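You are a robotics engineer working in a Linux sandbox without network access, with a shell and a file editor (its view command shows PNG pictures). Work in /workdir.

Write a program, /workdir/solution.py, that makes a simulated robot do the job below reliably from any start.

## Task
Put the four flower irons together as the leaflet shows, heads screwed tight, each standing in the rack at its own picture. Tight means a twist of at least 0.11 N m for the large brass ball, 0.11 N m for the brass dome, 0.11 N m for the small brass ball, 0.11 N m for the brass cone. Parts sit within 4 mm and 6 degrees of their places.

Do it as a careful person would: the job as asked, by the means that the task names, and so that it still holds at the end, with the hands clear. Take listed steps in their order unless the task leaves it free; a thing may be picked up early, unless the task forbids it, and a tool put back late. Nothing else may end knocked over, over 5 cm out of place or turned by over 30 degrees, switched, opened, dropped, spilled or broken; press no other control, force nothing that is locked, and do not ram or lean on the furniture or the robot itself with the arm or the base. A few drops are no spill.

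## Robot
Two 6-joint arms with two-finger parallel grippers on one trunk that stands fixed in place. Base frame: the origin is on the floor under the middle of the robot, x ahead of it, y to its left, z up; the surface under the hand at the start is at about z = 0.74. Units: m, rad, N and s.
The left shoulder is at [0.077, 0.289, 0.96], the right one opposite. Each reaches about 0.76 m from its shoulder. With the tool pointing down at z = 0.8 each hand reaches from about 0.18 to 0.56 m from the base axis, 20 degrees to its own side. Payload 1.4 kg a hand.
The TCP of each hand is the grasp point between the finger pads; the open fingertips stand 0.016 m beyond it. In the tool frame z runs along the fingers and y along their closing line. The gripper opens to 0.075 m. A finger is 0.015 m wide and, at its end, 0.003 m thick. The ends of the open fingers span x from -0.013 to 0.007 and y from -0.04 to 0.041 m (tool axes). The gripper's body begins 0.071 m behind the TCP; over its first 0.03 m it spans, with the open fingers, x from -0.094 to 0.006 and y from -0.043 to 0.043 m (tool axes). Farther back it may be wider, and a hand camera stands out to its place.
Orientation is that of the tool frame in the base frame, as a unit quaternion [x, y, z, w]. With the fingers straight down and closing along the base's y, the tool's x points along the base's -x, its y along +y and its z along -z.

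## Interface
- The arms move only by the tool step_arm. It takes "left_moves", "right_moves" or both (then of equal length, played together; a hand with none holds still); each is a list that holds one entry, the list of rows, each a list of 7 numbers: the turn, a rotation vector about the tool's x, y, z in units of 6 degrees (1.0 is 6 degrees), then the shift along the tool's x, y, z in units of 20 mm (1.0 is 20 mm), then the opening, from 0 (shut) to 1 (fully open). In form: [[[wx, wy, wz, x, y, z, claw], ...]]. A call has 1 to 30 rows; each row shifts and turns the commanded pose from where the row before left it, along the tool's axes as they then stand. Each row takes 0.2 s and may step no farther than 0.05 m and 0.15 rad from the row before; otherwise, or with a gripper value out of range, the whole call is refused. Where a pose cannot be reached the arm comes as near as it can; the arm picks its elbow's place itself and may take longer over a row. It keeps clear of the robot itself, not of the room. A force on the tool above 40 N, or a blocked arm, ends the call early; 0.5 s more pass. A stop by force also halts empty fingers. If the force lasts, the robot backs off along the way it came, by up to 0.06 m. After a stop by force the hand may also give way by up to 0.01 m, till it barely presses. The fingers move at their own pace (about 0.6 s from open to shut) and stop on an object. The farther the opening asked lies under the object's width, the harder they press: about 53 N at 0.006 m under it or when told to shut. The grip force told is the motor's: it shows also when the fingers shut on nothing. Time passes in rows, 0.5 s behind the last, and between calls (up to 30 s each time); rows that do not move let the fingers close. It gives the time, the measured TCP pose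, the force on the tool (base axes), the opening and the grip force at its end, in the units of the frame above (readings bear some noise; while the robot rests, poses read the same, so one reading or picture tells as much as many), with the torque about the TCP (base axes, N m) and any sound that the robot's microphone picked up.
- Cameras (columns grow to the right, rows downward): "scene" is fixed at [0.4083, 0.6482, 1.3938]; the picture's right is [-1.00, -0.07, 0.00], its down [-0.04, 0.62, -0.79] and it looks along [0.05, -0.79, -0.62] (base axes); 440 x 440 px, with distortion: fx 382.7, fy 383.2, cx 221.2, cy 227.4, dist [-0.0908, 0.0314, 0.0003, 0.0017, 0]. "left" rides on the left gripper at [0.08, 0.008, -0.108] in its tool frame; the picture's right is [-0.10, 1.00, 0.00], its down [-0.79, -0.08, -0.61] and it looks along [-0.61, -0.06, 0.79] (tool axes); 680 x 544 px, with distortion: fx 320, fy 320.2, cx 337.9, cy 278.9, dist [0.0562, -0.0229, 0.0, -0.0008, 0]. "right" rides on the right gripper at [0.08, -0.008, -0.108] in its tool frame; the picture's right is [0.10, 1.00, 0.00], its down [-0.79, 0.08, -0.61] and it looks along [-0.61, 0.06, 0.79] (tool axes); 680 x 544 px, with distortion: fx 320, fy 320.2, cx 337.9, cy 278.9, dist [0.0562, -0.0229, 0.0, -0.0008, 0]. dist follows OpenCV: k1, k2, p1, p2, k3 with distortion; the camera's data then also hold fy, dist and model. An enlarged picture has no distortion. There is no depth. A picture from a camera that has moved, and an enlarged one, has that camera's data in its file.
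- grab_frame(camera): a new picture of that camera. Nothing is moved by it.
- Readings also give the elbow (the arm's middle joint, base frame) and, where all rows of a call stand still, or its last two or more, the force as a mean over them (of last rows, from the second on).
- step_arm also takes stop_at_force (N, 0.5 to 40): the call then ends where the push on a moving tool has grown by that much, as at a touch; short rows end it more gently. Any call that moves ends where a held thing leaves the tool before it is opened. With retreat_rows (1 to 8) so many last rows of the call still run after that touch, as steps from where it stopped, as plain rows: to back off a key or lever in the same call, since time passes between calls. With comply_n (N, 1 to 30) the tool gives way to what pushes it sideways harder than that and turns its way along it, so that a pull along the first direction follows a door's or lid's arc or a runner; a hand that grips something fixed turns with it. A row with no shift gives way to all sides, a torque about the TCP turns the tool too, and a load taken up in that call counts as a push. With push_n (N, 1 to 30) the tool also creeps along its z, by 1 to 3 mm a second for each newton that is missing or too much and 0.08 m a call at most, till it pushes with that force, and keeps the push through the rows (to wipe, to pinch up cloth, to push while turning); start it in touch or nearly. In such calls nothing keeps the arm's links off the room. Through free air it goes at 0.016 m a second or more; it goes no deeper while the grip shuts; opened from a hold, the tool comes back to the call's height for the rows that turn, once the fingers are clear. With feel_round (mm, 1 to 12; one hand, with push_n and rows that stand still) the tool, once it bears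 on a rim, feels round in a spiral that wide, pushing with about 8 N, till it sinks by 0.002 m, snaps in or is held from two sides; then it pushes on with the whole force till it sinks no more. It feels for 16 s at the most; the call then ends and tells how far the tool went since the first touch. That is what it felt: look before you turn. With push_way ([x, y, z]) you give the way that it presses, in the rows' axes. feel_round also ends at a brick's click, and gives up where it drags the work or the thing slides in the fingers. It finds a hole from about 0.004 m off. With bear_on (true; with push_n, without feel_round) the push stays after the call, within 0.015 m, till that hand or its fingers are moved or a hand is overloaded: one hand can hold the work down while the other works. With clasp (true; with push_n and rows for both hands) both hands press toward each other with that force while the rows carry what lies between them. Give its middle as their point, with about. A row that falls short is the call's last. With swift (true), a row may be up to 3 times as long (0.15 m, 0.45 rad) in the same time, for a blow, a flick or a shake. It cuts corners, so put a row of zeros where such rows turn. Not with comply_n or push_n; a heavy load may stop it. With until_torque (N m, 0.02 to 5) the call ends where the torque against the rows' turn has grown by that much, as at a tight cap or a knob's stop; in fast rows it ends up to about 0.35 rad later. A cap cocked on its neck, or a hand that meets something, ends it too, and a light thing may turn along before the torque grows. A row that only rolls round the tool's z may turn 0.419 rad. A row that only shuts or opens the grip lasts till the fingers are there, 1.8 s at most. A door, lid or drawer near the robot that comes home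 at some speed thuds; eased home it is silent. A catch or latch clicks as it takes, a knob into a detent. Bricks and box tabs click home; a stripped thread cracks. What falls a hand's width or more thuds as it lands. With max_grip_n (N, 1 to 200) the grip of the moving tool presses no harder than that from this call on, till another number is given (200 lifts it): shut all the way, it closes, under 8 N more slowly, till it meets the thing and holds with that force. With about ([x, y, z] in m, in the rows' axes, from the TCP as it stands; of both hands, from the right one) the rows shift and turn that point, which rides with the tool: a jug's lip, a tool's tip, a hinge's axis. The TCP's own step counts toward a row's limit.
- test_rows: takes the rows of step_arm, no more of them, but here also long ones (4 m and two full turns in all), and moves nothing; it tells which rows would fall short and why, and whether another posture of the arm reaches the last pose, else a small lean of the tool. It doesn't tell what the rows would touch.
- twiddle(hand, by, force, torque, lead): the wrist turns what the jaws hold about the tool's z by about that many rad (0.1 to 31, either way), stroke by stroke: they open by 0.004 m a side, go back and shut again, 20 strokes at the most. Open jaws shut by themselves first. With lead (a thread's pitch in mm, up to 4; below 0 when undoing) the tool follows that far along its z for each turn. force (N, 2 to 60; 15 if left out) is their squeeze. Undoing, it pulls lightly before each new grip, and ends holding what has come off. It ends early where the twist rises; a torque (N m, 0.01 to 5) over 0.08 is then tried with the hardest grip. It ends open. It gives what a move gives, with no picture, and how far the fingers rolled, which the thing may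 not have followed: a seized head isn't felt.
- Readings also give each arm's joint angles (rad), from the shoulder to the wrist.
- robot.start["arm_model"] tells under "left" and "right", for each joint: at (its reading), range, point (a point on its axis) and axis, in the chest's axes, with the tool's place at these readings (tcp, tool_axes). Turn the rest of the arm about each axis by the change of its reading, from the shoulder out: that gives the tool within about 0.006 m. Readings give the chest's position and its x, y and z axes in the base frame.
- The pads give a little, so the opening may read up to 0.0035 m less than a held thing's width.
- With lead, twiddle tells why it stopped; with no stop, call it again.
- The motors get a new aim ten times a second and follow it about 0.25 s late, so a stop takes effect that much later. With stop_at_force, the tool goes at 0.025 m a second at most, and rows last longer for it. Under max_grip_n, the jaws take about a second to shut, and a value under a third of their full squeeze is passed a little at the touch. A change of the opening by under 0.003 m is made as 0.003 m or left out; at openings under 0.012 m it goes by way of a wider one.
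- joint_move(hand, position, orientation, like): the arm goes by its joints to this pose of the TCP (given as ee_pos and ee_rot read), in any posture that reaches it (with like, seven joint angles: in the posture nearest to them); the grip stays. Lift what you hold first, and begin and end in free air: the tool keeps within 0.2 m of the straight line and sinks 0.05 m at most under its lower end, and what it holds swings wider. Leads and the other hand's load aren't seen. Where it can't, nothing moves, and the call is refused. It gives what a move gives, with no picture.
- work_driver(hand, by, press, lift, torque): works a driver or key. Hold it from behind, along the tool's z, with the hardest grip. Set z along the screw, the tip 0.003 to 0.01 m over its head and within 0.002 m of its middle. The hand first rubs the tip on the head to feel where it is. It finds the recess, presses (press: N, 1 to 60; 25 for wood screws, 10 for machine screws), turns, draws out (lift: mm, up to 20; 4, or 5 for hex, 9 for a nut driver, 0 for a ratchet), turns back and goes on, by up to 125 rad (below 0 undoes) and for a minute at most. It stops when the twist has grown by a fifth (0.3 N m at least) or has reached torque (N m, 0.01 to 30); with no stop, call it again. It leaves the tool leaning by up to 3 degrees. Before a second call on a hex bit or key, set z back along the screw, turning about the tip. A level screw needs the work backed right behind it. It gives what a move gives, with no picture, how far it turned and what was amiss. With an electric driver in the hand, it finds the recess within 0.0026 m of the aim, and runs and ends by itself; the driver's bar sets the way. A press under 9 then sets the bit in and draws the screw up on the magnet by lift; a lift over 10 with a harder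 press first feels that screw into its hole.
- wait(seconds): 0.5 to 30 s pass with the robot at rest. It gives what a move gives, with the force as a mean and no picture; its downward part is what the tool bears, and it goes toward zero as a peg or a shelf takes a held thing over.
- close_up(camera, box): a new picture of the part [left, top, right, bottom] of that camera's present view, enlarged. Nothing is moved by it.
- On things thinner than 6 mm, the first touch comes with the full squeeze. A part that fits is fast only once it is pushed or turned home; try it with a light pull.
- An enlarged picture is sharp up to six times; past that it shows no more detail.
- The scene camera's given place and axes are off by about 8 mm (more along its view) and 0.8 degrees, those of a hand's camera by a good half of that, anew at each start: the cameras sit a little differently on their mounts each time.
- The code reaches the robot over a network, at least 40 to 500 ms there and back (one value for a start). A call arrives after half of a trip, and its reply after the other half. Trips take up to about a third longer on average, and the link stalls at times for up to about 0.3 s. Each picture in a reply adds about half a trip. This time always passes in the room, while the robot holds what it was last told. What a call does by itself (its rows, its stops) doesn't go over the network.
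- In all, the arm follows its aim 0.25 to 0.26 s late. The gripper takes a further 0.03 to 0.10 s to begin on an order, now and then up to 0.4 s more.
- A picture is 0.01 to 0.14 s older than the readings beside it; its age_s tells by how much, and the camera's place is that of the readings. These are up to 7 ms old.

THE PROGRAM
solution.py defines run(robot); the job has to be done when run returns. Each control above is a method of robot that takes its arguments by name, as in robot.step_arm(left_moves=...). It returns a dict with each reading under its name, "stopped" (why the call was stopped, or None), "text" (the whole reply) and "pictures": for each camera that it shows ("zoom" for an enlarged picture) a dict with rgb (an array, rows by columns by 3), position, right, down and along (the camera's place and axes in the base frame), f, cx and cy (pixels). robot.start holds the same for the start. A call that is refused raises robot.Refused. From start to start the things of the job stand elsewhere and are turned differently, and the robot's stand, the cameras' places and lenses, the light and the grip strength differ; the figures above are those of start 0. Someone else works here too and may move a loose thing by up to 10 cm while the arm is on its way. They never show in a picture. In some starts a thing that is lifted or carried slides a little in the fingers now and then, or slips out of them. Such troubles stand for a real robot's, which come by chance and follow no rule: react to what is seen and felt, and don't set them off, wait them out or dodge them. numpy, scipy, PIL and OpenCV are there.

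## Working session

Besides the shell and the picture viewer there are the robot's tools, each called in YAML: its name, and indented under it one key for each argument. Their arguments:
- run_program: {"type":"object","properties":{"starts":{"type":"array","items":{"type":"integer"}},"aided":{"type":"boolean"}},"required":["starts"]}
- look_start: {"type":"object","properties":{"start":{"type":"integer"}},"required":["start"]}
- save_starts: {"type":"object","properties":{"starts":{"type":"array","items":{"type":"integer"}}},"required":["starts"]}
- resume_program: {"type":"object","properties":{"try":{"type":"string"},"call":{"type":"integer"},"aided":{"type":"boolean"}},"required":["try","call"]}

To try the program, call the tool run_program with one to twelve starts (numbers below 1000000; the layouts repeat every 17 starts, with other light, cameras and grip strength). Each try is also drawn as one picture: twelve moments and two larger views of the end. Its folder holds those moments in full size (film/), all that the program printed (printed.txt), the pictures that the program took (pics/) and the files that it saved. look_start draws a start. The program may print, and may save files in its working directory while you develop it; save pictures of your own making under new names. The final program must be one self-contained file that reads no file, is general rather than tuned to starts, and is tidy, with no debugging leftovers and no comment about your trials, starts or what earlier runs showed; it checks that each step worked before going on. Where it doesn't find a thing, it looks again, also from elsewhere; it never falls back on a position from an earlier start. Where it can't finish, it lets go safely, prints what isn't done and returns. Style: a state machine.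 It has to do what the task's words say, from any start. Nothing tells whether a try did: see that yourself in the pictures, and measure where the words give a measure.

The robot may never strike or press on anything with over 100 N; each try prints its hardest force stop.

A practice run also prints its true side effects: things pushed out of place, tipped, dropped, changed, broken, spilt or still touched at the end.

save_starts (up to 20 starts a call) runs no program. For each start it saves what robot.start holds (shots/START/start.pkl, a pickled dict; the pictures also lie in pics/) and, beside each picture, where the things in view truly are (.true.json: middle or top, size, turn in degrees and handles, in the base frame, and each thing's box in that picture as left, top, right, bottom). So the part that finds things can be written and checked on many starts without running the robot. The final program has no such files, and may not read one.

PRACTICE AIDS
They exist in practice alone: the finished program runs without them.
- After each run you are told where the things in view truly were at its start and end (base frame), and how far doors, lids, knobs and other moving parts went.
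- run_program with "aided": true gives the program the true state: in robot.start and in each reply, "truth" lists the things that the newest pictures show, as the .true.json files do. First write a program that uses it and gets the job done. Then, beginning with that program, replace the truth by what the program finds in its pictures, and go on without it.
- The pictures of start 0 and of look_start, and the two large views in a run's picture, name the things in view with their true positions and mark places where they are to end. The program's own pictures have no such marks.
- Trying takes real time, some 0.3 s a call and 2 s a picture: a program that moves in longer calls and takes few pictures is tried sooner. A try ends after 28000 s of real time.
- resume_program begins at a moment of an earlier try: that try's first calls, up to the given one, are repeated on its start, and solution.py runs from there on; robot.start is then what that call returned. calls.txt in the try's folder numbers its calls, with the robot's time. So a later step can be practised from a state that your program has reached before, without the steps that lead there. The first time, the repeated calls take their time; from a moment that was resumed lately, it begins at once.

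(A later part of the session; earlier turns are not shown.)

```bash
cd /workdir; python3 -c "
import cv2,numpy as np
ims=[cv2.imread(f'shots/{s}/pics/000_scene.png') for s in range(17)]
ims=[cv2.putText(im.copy(),str(i),(5,25),0,0.9,(0,0,255),2) for i,im in enumerate(ims)]
ims.append(ims[0]*0)
cv2.imwrite('m1.png',np.vstack([np.hstack(ims[i*3:i*3+3]) for i in range(3)]))
cv2.imwrite('m2.png',np.vstack([np.hstack(ims[i*3:i*3+3]) for i in range(3,6)]))
"
```

```text
(no output)
```

View /workdir/m1.png

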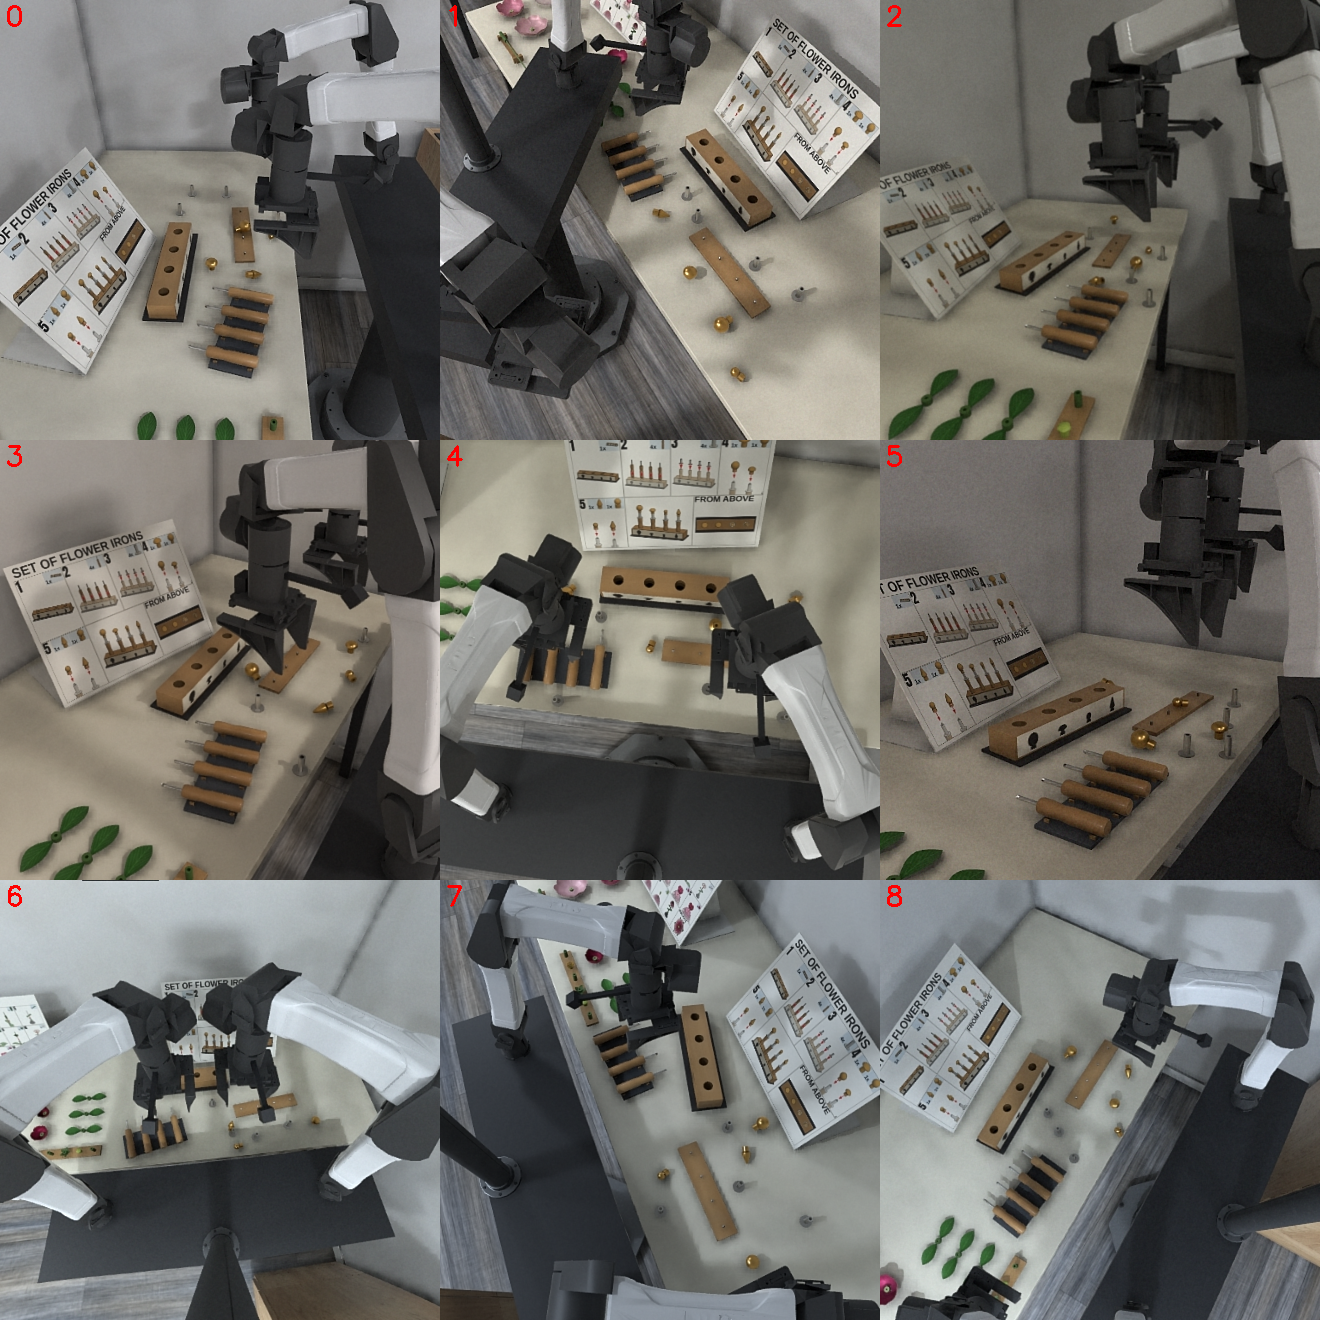

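View /workdir/m2.png

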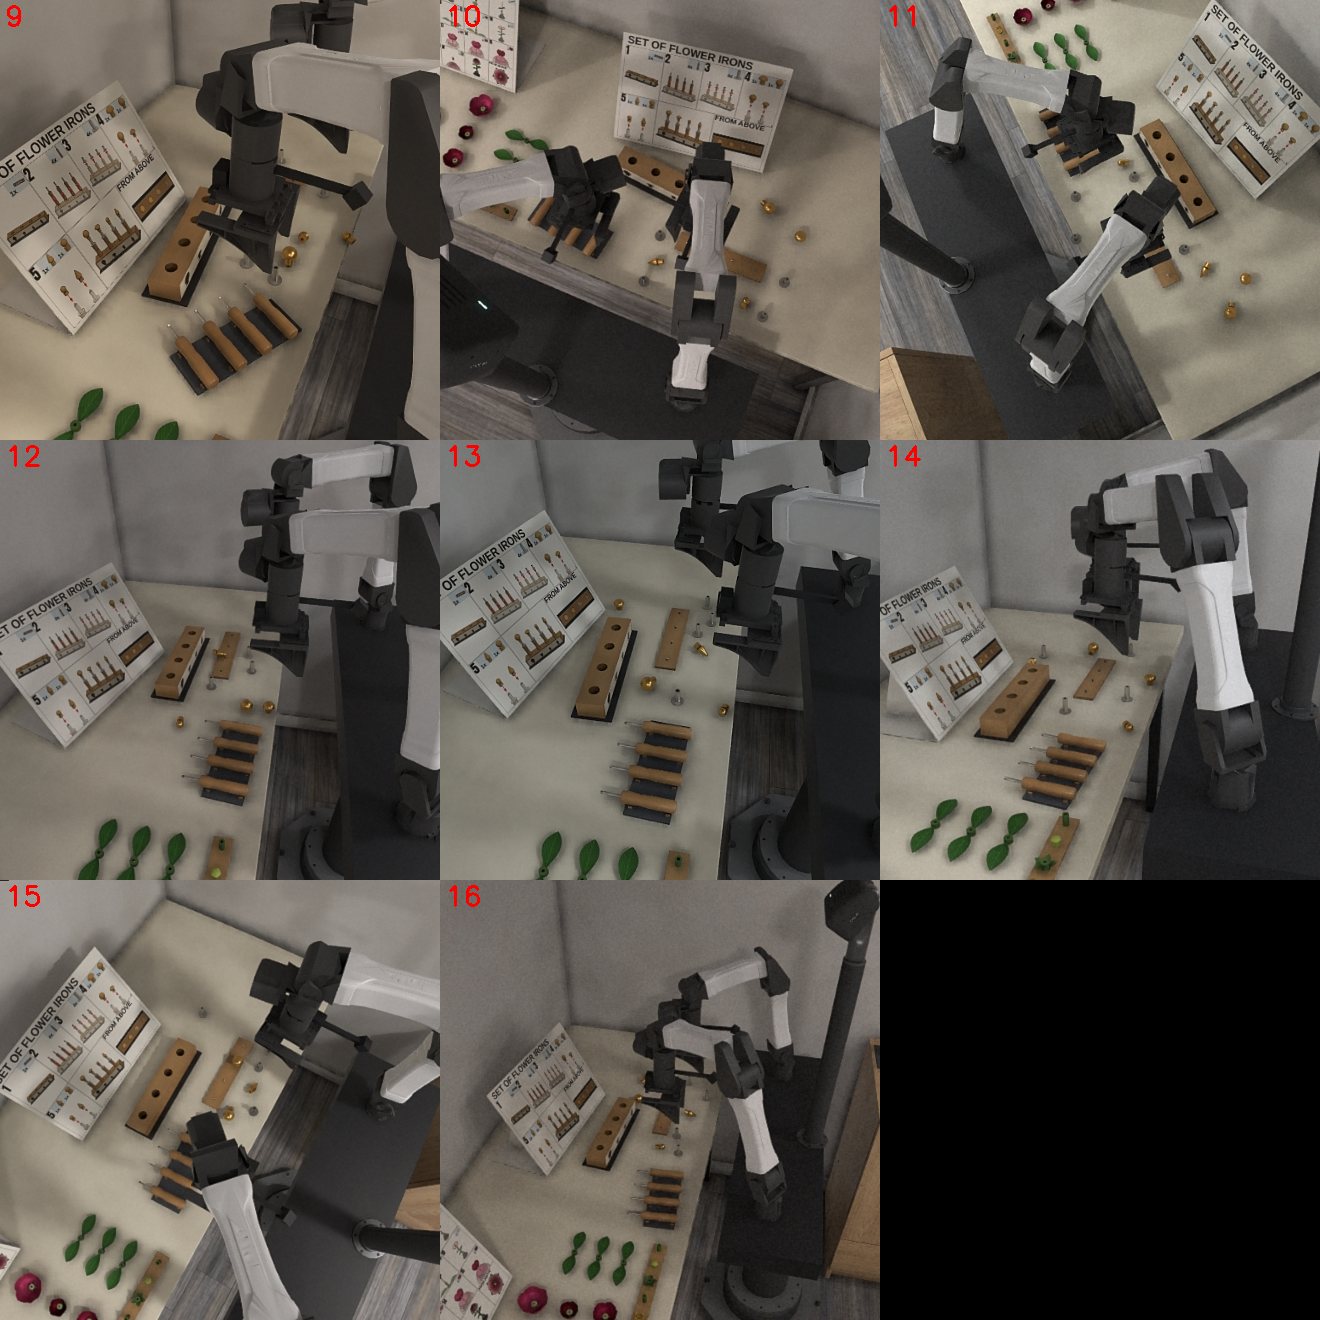

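```bash
cd /workdir; cat > solution.py <<'E'
import numpy as np, cv2
def run(robot):
    print([m for m in dir(robot) if not m.startswith('_')])
    def cu(cam, box, name):
        r=robot.close_up(camera=cam, box=box)
        p=r['pictures']['zoom']
        print(name,{k:v for k,v in p.items() if k!='rgb'},p['rgb'].shape, r['text'])
    cu('scene',[170,20,370,190],'a')
    cu('scene',[180,35,270,100],'a')
    cu('scene',[230,40,320,115],'a')
    cu('scene',[280,55,360,130],'a')
    cu('scene',[170,85,270,160],'a')
    cu('scene',[250,100,340,175],'a')
E
```

```text
(no output)
```

run_program:
  starts: [10]

```text
start 10: the program ran to its end; ended at 2 s after 6 calls; force stops 0; side effects: none; picture: runs/002_start10/film.png
truly, at the start (base frame, m): iron rack middle [0.55, -0.058, 0.764], turned -96.0 degrees; iron handle middle [0.376, 0.209, 0.757], turned -97.0 degrees; heat guard middle [0.418, -0.433, 0.757], turned -117.0 degrees; iron handle middle [0.369, 0.154, 0.757], turned -97.0 degrees; heat guard middle [0.411, -0.096, 0.757], turned 143.0 degrees; iron handle middle [0.362, 0.102, 0.757], turned -97.0 degrees; heat guard middle [0.284, -0.105, 0.757], turned -171.0 degrees; iron handle middle [0.355, 0.048, 0.757], turned -97.0 degrees; heat guard middle [0.314, -0.41, 0.757], turned 114.0 degrees; large brass ball middle [0.591, -0.327, 0.754], turned 5.0 degrees; brass dome middle [0.544, -0.431, 0.755], turned -133.0 degrees; small brass ball middle [0.329, -0.358, 0.749], turned -111.0 degrees; brass cone middle [0.339, -0.113, 0.749], turned 112.0 degrees; peg board middle [0.418, -0.26, 0.748], turned -90.0 degrees; handle rest middle [0.345, 0.131, 0.745], turned -97.0 degrees; stem sleeve middle [0.314, 0.3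, 0.759], turned -90.0 degrees
truly, at the end (base frame, m): iron rack middle [0.55, -0.058, 0.764], turned -96.0 degrees; iron handle middle [0.376, 0.209, 0.757], turned -97.0 degrees; heat guard middle [0.418, -0.433, 0.757], turned -117.0 degrees; iron handle middle [0.369, 0.154, 0.757], turned -97.0 degrees; heat guard middle [0.411, -0.096, 0.757], turned 143.0 degrees; iron handle middle [0.362, 0.102, 0.757], turned -97.0 degrees; heat guard middle [0.284, -0.105, 0.757], turned -171.0 degrees; iron handle middle [0.355, 0.048, 0.757], turned -97.0 degrees; heat guard middle [0.314, -0.41, 0.757], turned 114.0 degrees; large brass ball middle [0.591, -0.327, 0.754], turned 5.0 degrees; brass dome middle [0.544, -0.431, 0.755], turned -133.0 degrees; small brass ball middle [0.329, -0.358, 0.749], turned -111.0 degrees; brass cone middle [0.339, -0.113, 0.749], turned 112.0 degrees; peg board middle [0.418, -0.26, 0.748], turned -90.0 degrees; handle rest middle [0.345, 0.131, 0.745], turned -97.0 degrees; stem sleeve middle [0.314, 0.3, 0.759], turned -90.0 degrees
['Refused', 'start']
a {'position': array([-0.0335, -0.2772,  2.0779]), 'right': array([ 0.3875, -0.9219,  0.    ]), 'down': array([-0.8658, -0.3639, -0.3435]), 'along': array([ 0.3166,  0.1331, -0.9392]), 'f': 1180.0, 'cx': 112.5, 'cy': 488.6, 'age_s': 0.103} (440, 440, 3) 2.16 times; it has an f, cx and cy of its own
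a {'position': array([-0.0335, -0.2772,  2.0779]), 'right': array([ 0.3875, -0.9219,  0.    ]), 'down': array([-0.8658, -0.3639, -0.3435]), 'along': array([ 0.3166,  0.1331, -0.9392]), 'f': 2635.1, 'cx': 202.1, 'cy': 998.6, 'age_s': 0.09} (440, 440, 3) 4.83 times; it has an f, cx and cy of its own
a {'position': array([-0.0335, -0.2772,  2.0779]), 'right': array([ 0.3875, -0.9219,  0.    ]), 'down': array([-0.8658, -0.3639, -0.3435]), 'along': array([ 0.3166,  0.1331, -0.9392]), 'f': 2632.7, 'cx': -42.7, 'cy': 949.3, 'age_s': 0.076} (440, 440, 3) 4.83 times; it has an f, cx and cy of its own
a {'position': array([-0.0335, -0.2772,  2.0779]), 'right': array([ 0.3875, -0.9219,  0.    ]), 'down': array([-0.8658, -0.3639, -0.3435]), 'along': array([ 0.3166,  0.1331, -0.9392]), 'f': 2942.1, 'cx': -318.2, 'cy': 954.3, 'age_s': 0.093} (440, 440, 3) 5.39 times; it has an f, cx and cy of its own
a {'position': array([-0.0335, -0.2772,  2.0779]), 'right': array([ 0.3875, -0.9219,  0.    ]), 'down': array([-0.8658, -0.3639, -0.3435]), 'along': array([ 0.3166,  0.1331, -0.9392]), 'f': 2384.2, 'cx': 225.5, 'cy': 680.3, 'age_s': 0.089} (440, 440, 3) 4.37 times; it has an f, cx and cy of its own
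a {'position': array([-0.0335, -0.2772,  2.0779]), 'right': array([ 0.3875, -0.9219,  0.    ]), 'down': array([-0.8658, -0.3639, -0.3435]), 'along': array([ 0.3166,  0.1331, -0.9392]), 'f': 2640.2, 'cx': -139.8, 'cy': 657.2, 'age_s': 0.096} (440, 440, 3) 4.84 times; it has an f, cx and cy of its own
```

```bash
cd /workdir; ls -R runs/002_start10; cat runs/002_start10/calls.txt; python3 -c "
import cv2,numpy as np,glob
f=sorted(glob.glob('runs/002_start10/pics/*zoom*.png'));print(f)
ims=[cv2.imread(x) for x in f]
cv2.imwrite('m1.png',np.vstack([np.hstack(ims[:3]),np.hstack(ims[3:6])]))
"
```

```text
runs/002_start10:
calls.txt
film
film.png
pics
printed.txt
solution.py

runs/002_start10/film:
00_0s.png
01_0s.png
02_0s.png
03_0s.png
04_0s.png
05_0s.png
06_2s.png
07_2s.png
08_2s.png
09_2s.png
10_2s.png
11_2s.png

runs/002_start10/pics:
000_left.json
000_left.png
000_right.json
000_right.png
000_scene.json
000_scene.png
001_zoom.json
001_zoom.png
002_zoom.json
002_zoom.png
003_zoom.json
003_zoom.png
004_zoom.json
004_zoom.png
005_zoom.json
005_zoom.png
006_zoom.json
006_zoom.png
1 0.1 s close_up
2 0.5 s close_up
3 0.8 s close_up
4 1.1 s close_up
5 1.5 s close_up
6 1.8 s close_up
['runs/002_start10/pics/001_zoom.png', 'runs/002_start10/pics/002_zoom.png', 'runs/002_start10/pics/003_zoom.png', 'runs/002_start10/pics/004_zoom.png', 'runs/002_start10/pics/005_zoom.png', 'runs/002_start10/pics/006_zoom.png']
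```

View /workdir/m1.png

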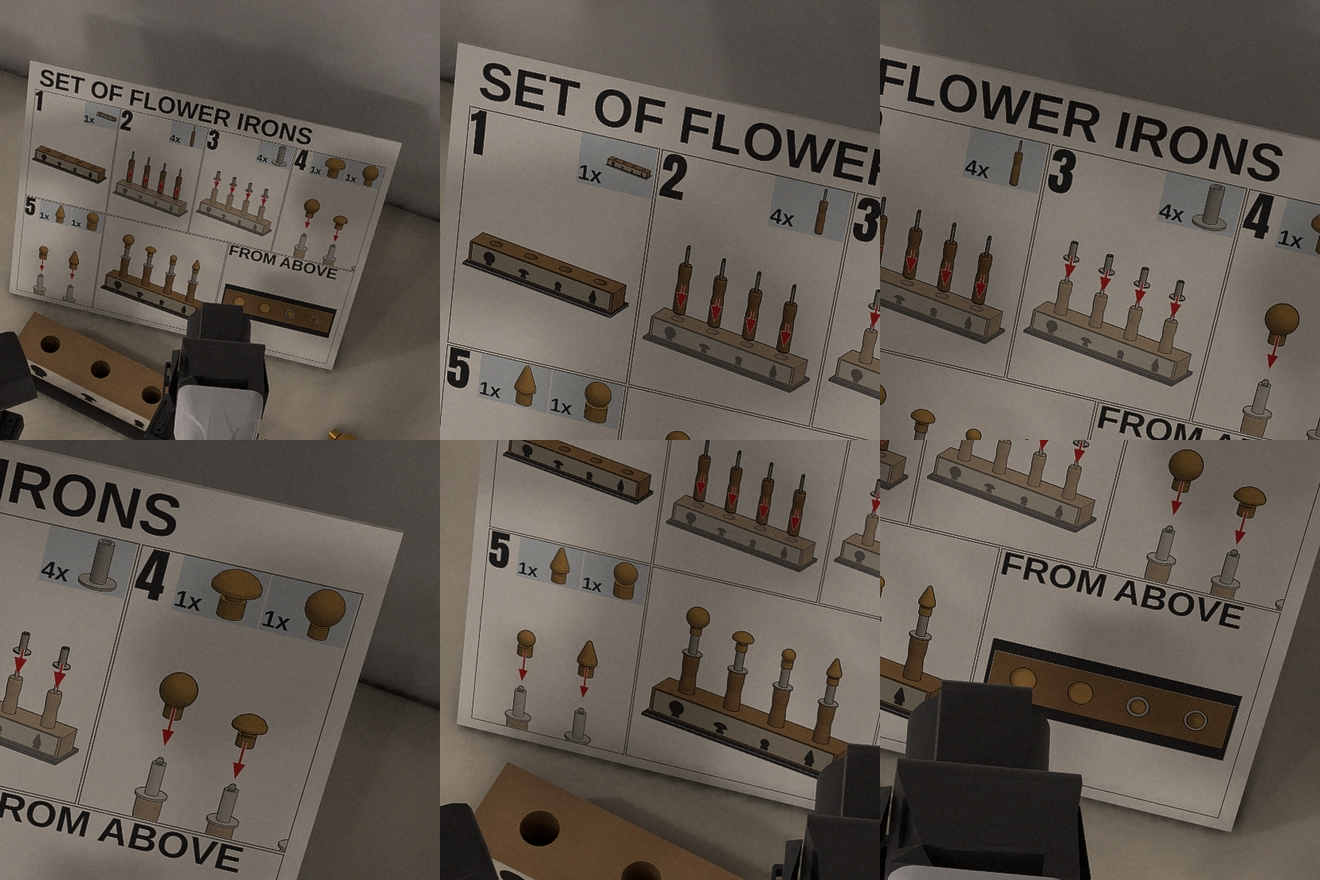

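View /workdir/runs/002_start10/film.png

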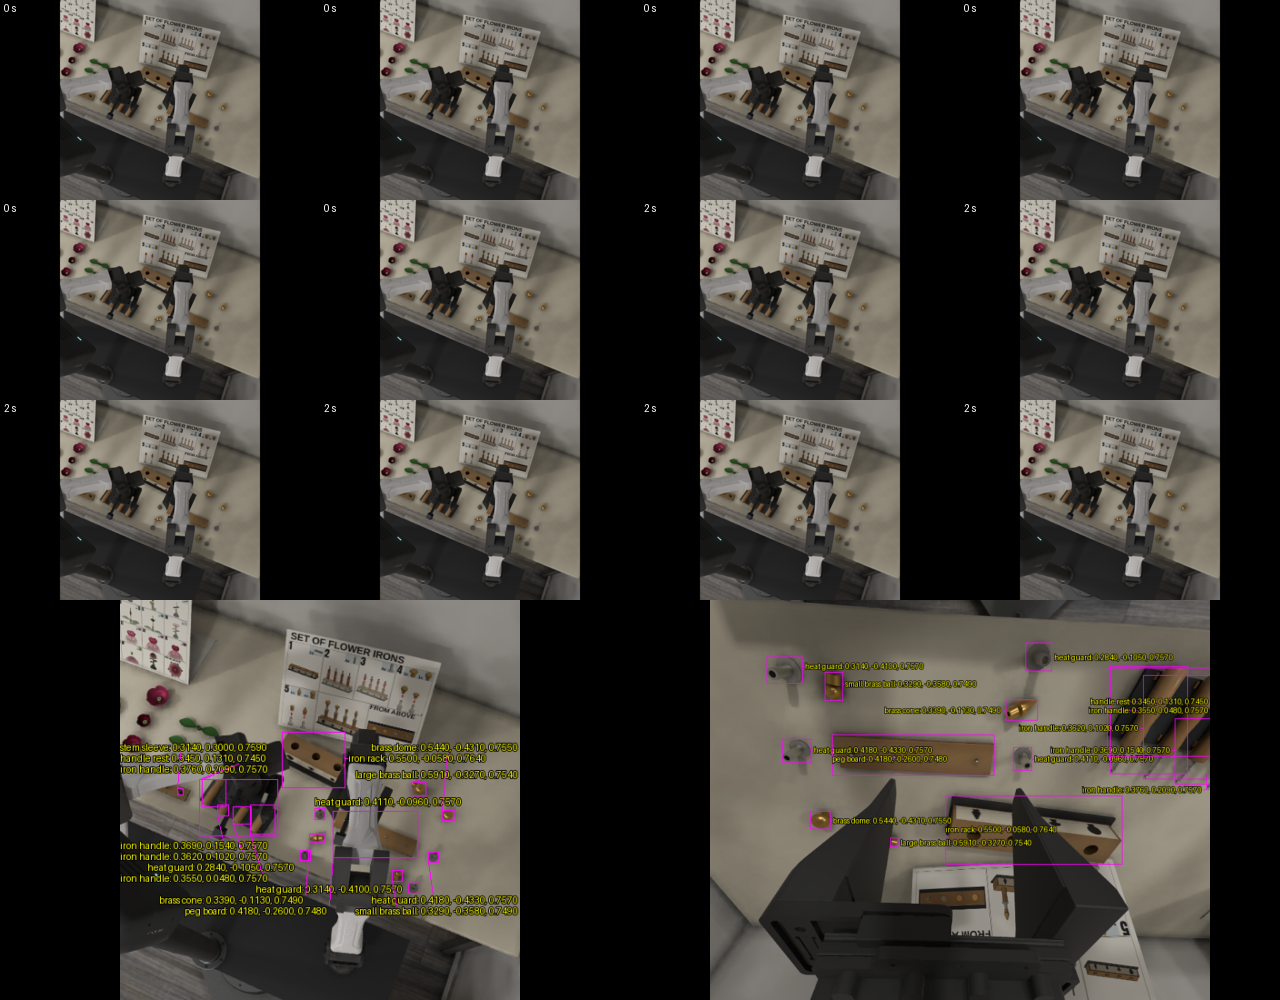

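look_start:
  start: 14

```text
time_s: 0.0
left_ee_pos: [0.2729, 0.0243, 0.9747]
left_ee_rot: [0.002, 1.0, -0.001, 0.003]
left_force: [0.1, -0.1, -0.6]
left_torque: [0.02, 0.01, -0.02]
left_grip_width: 0.0749
left_gripper_force: 0.1
left_joint angles: [0.822, 0.403, 0.0, 1.36, 1.374, 1.576, 0.82]
left_elbow: [0.144, 0.209, 1.2029]
right_ee_pos: [0.3215, -0.2296, 0.9737]
right_ee_rot: [0.001, 1.0, 0.002, 0.001]
right_force: [0.2, -0.5, -1.5]
right_torque: [0.02, -0.02, -0.02]
right_grip_width: 0.0749
right_gripper_force: 0.1
right_joint angles: [0.225, 0.155, 0.0, 1.682, 1.302, 1.567, 0.225]
right_elbow: [0.119, -0.2861, 1.2209]
chest position: [0.0002, 0.0, 0.96]
chest axes: [[1.0, 0.0, 0.0], [0.0, 1.0, 0.0], [0.0, 0.0, 1.0]]
pictures: runs/003_start14/pics/000_scene.png, runs/003_start14/pics/000_right.png, runs/003_start14/pics/000_left.png
```

```bash
cd /workdir; python3 -c "
import cv2,numpy as np
for j,ss in enumerate([(6,7,14,15),(1,4,5,12)]):
  rows=[]
  for s in ss:
    rows.append(np.hstack([cv2.imread(f'shots/{s}/pics/000_{c}.png')[:420] for c in ('right','left')]))
  cv2.imwrite(f'm{j+1}.png',np.vstack(rows))
"
```

```text
(no output)
```

View /workdir/m1.png

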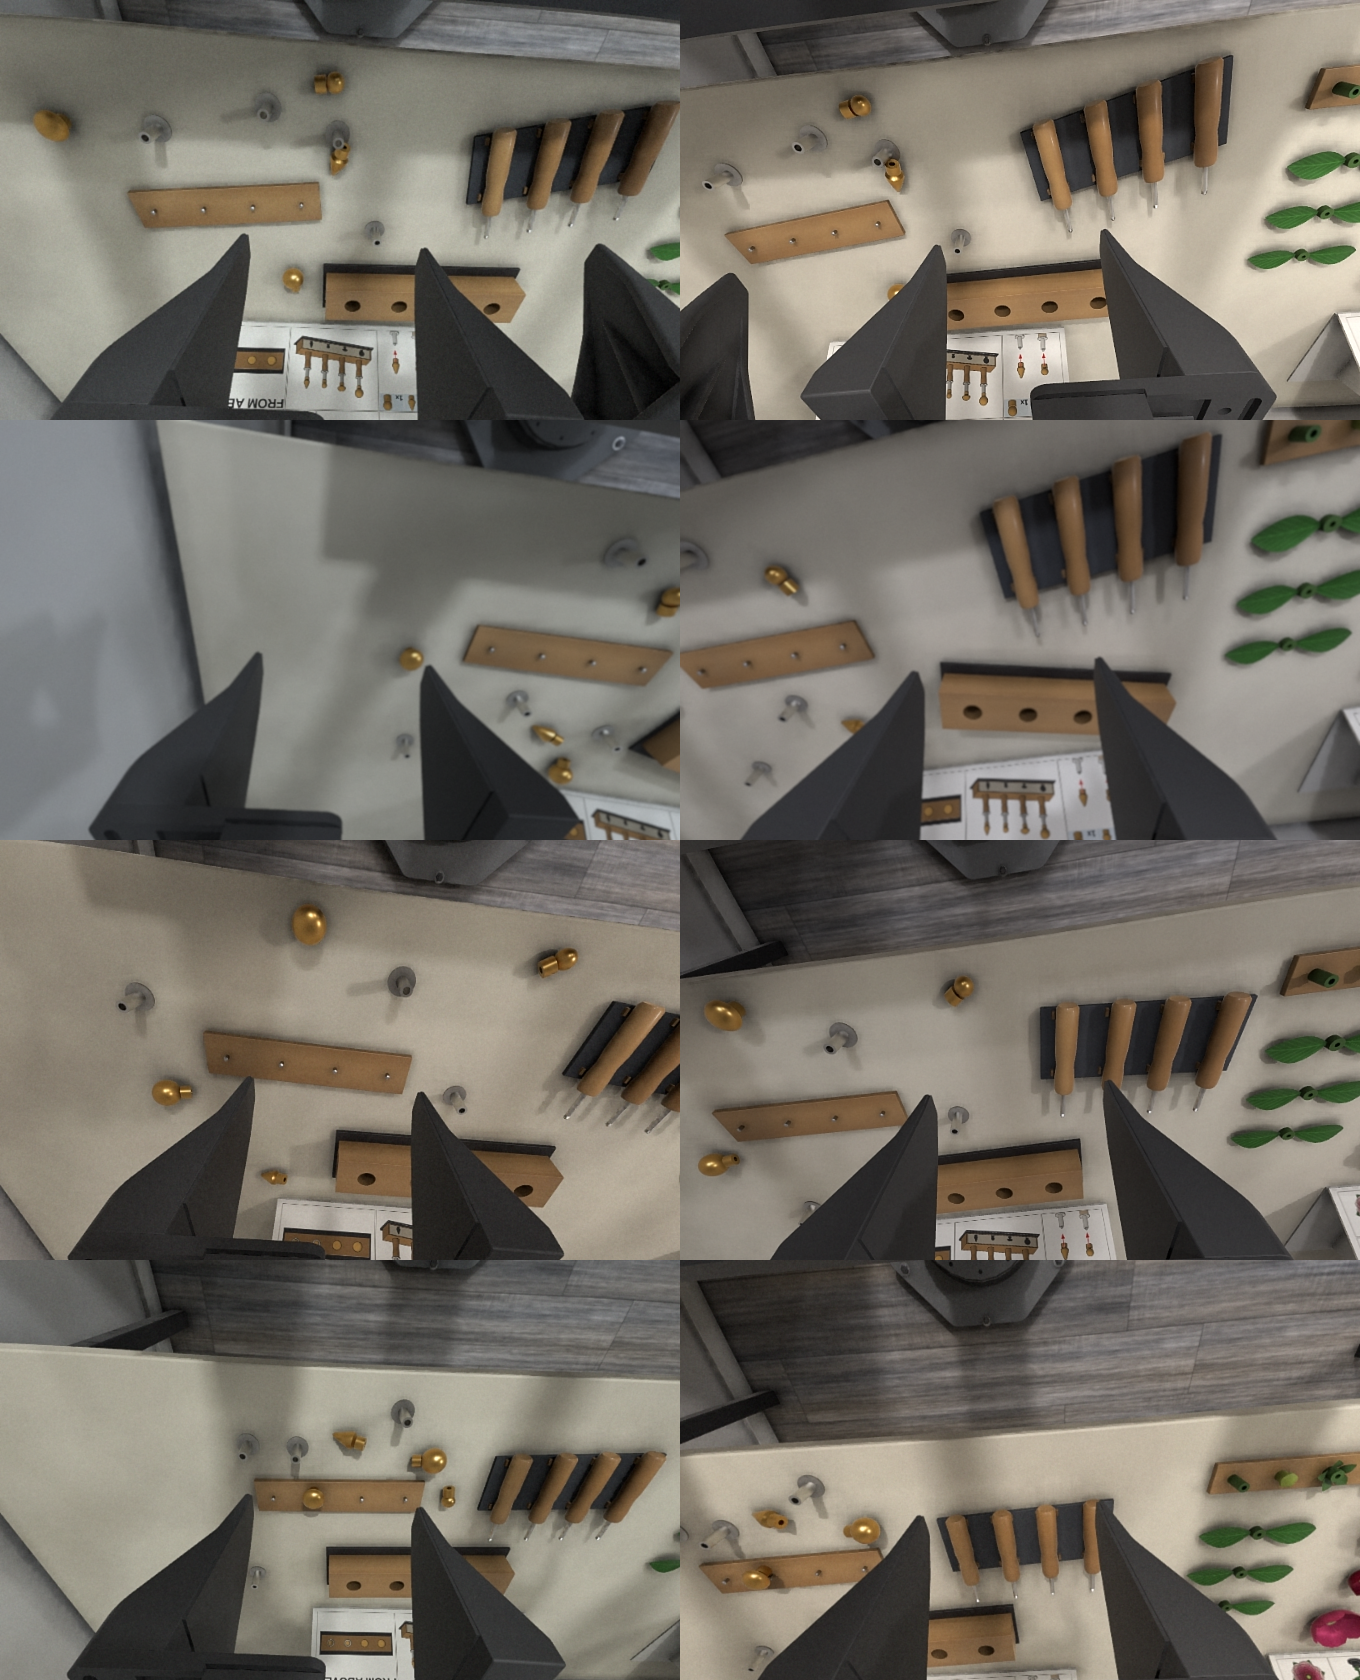

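View /workdir/m2.png

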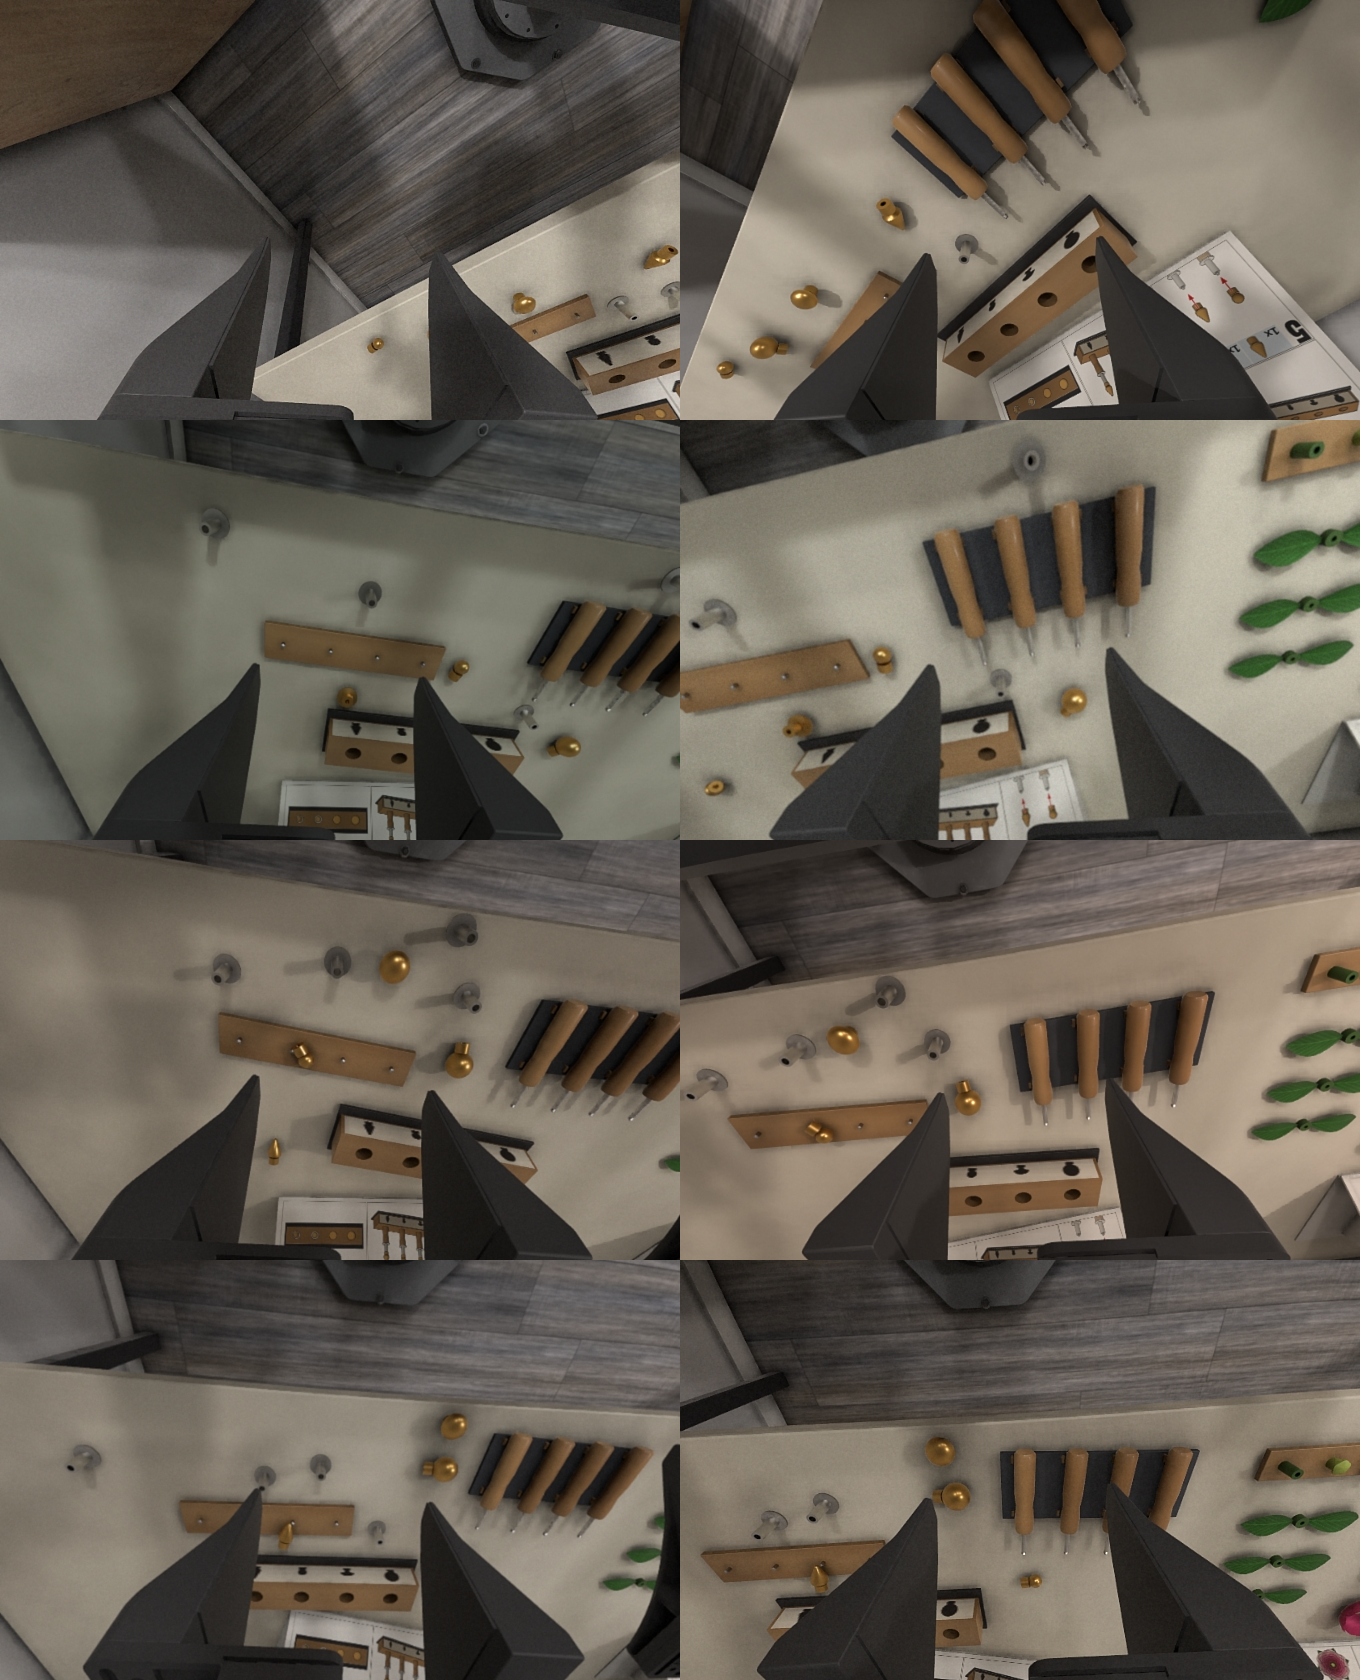

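```bash
cd /workdir; cat > solution.py <<'E'
import numpy as np, cv2, time
def run(robot):
    def show(tag,r,t0):
        print('=====',tag,round(time.time()-t0,2), list(r.get('pictures',{})), [k for k in r])
        print(r['text'])
    t=time.time(); r=robot.step_arm(right_moves=[[[0,0,0,0,0,1,1]]*3]); show('down',r,t)
    t=time.time(); r=robot.step_arm(right_moves=[[[0,0,0,0,0,0,1]]*3]); show('still',r,t)
    t=time.time(); r=robot.step_arm(right_moves=[[[0,0,0,0,0,0,1]]*3]); show('still',r,t)
    t=time.time(); r=robot.step_arm(right_moves=[[[0,0,0,0,0,-1,1]]*3]); show('up',r,t)
    t=time.time(); r=robot.wait(seconds=1); show('wait',r,t)
    t=time.time(); r=robot.test_rows(right_moves=[[[0,0,0,-20,0,0,1]]]); show('test',r,t)
    t=time.time(); r=robot.joint_move(hand='right',position=[0.35,-0.25,0.9],orientation=[0,1,0,0]); show('jm',r,t)
    t=time.time(); r=robot.grab_frame(camera='right'); show('grab',r,t)
    t=time.time(); r=robot.close_up(camera='right',box=[200,100,400,260]); show('cu',r,t)
    print(r['pictures']['zoom']['rgb'].shape, r.get('truth'))
    t=time.time(); r=robot.twiddle(hand='right',by=3.0,lead=1.0); show('tw',r,t)
    t=time.time(); r=robot.step_arm(right_moves=[[[0,0,0,0,0,0,0]]*3]); show('shut',r,t)
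E
```

```text
(no output)
```

run_program:
  starts: [0]
  aided: true

```text
start 0: the program ran to its end; ended at 20 s after 11 calls; force stops 0; side effects: none; picture: runs/004_start0/film.png
truly, at the start (base frame, m): iron rack middle [0.597, -0.013, 0.764], turned -89.0 degrees; iron handle middle [0.459, 0.218, 0.757], turned -102.0 degrees; heat guard middle [0.338, -0.24, 0.757], turned 10.0 degrees; iron handle middle [0.448, 0.164, 0.757], turned -102.0 degrees; heat guard middle [0.622, -0.266, 0.757], turned -33.0 degrees; iron handle middle [0.438, 0.113, 0.757], turned -102.0 degrees; heat guard middle [0.601, -0.37, 0.757], turned 88.0 degrees; iron handle middle [0.427, 0.059, 0.757], turned -102.0 degrees; heat guard middle [0.493, -0.368, 0.757], turned 124.0 degrees; large brass ball middle [0.434, -0.181, 0.762], turned 20.0 degrees; brass dome middle [0.505, -0.037, 0.755], turned 98.0 degrees; small brass ball middle [0.349, -0.168, 0.749], turned 114.0 degrees; brass cone middle [0.4, -0.013, 0.749], turned -152.0 degrees; peg board middle [0.435, -0.178, 0.748], turned -84.0 degrees; handle rest middle [0.422, 0.143, 0.745], turned -102.0 degrees; stem sleeve middle [0.364, 0.35, 0.759], turned -90.0 degrees
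truly, at the end (base frame, m): iron rack middle [0.597, -0.013, 0.764], turned -89.0 degrees; iron handle middle [0.459, 0.218, 0.757], turned -102.0 degrees; heat guard middle [0.338, -0.24, 0.757], turned 10.0 degrees; iron handle middle [0.448, 0.164, 0.757], turned -102.0 degrees; heat guard middle [0.622, -0.266, 0.757], turned -33.0 degrees; iron handle middle [0.438, 0.113, 0.757], turned -102.0 degrees; heat guard middle [0.601, -0.37, 0.757], turned 88.0 degrees; iron handle middle [0.427, 0.059, 0.757], turned -102.0 degrees; heat guard middle [0.493, -0.368, 0.757], turned 124.0 degrees; large brass ball middle [0.434, -0.181, 0.762], turned 20.0 degrees; brass dome middle [0.505, -0.037, 0.755], turned 98.0 degrees; small brass ball middle [0.349, -0.168, 0.749], turned 114.0 degrees; brass cone middle [0.4, -0.013, 0.749], turned -152.0 degrees; peg board middle [0.435, -0.178, 0.748], turned -84.0 degrees; handle rest middle [0.422, 0.143, 0.745], turned -102.0 degrees; stem sleeve middle [0.364, 0.35, 0.759], turned -90.0 degrees
ean force', 'left_torque', 'left_grip_width', 'left_gripper_force', 'left_joint angles', 'left_elbow', 'right_ee_pos', 'right_ee_rot', 'right_force', 'right_mean force', 'right_torque', 'right_grip_width', 'right_gripper_force', 'right_joint angles', 'right_elbow', 'chest position', 'chest axes', 'fingers rolled', 'strokes', 'truth', 'pictures']
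time_s: 18.2
left_ee_pos: [0.3141, 0.1175, 0.9724]
left_ee_rot: [-0.001, 1.0, 0.002, 0.001]
left_force: [0.1, 0.3, 0.2]
left_mean force: [0.04, 0.05, 0.05]
left_torque: [0.0, 0.0, 0.0]
left_grip_width: 0.075
left_gripper_force: 0.2
left_joint angles: [0.552, 0.298, 0.0, 1.511, 1.333, 1.574, 0.553]
left_elbow: [0.143, 0.249, 1.212]
right_ee_pos: [0.3502, -0.2501, 0.8995]
right_ee_rot: [0.001, 1.0, 0.002, 0.0]
right_force: [-0.1, 0.3, 0.4]
right_mean force: [-0.09, 0.36, 0.16]
right_torque: [-0.01, -0.03, -0.02]
right_grip_width: 0.0
right_gripper_force: 40.2
right_joint angles: [0.147, 0.291, 0.0, 1.812, 1.037, 1.567, 0.147]
right_elbow: [0.1549, -0.286, 1.2132]
chest position: [0.0, 0.0, 0.96]
chest axes: [[1.0, 0.0, 0.0], [0.0, 1.0, 0.0], [0.0, 0.0, 1.0]]
fingers rolled: 0.0
strokes: 0
stopped: the jaws are shut, and hold nothing
===== shut 0.75 [] ['stopped', 'text', 'time_s', 'left_ee_pos', 'left_ee_rot', 'left_force', 'left_mean force', 'left_torque', 'left_grip_width', 'left_gripper_force', 'left_joint angles', 'left_elbow', 'right_ee_pos', 'right_ee_rot', 'right_force', 'right_mean force', 'right_torque', 'right_grip_width', 'right_gripper_force', 'right_joint angles', 'right_elbow', "right joints allow a turn about the tool's z of", 'chest position', 'chest axes', 'truth', 'pictures']
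time_s: 19.7
left_ee_pos: [0.3141, 0.1175, 0.9724]
left_ee_rot: [-0.001, 1.0, 0.002, 0.001]
left_force: [0.3, -0.5, -0.6]
left_mean force: [0.09, 0.17, -0.14]
left_torque: [0.03, -0.01, -0.01]
left_grip_width: 0.075
left_gripper_force: 0.1
left_joint angles: [0.552, 0.298, 0.0, 1.511, 1.333, 1.574, 0.553]
left_elbow: [0.143, 0.249, 1.212]
right_ee_pos: [0.3502, -0.2501, 0.8995]
right_ee_rot: [0.001, 1.0, 0.002, 0.0]
right_force: [1.0, -0.1, 0.1]
right_mean force: [-0.02, -0.01, -0.08]
right_torque: [-0.01, 0.01, 0.01]
right_grip_width: 0.0
right_gripper_force: 41.0
right_joint angles: [0.147, 0.291, 0.0, 1.812, 1.037, 1.567, 0.147]
right_elbow: [0.1549, -0.286, 1.2132]
right joints allow a turn about the tool's z of: [1.92, -2.269]
chest position: [0.0, 0.0, 0.96]
chest axes: [[1.0, 0.0, 0.0], [0.0, 1.0, 0.0], [0.0, 0.0, 1.0]]
```

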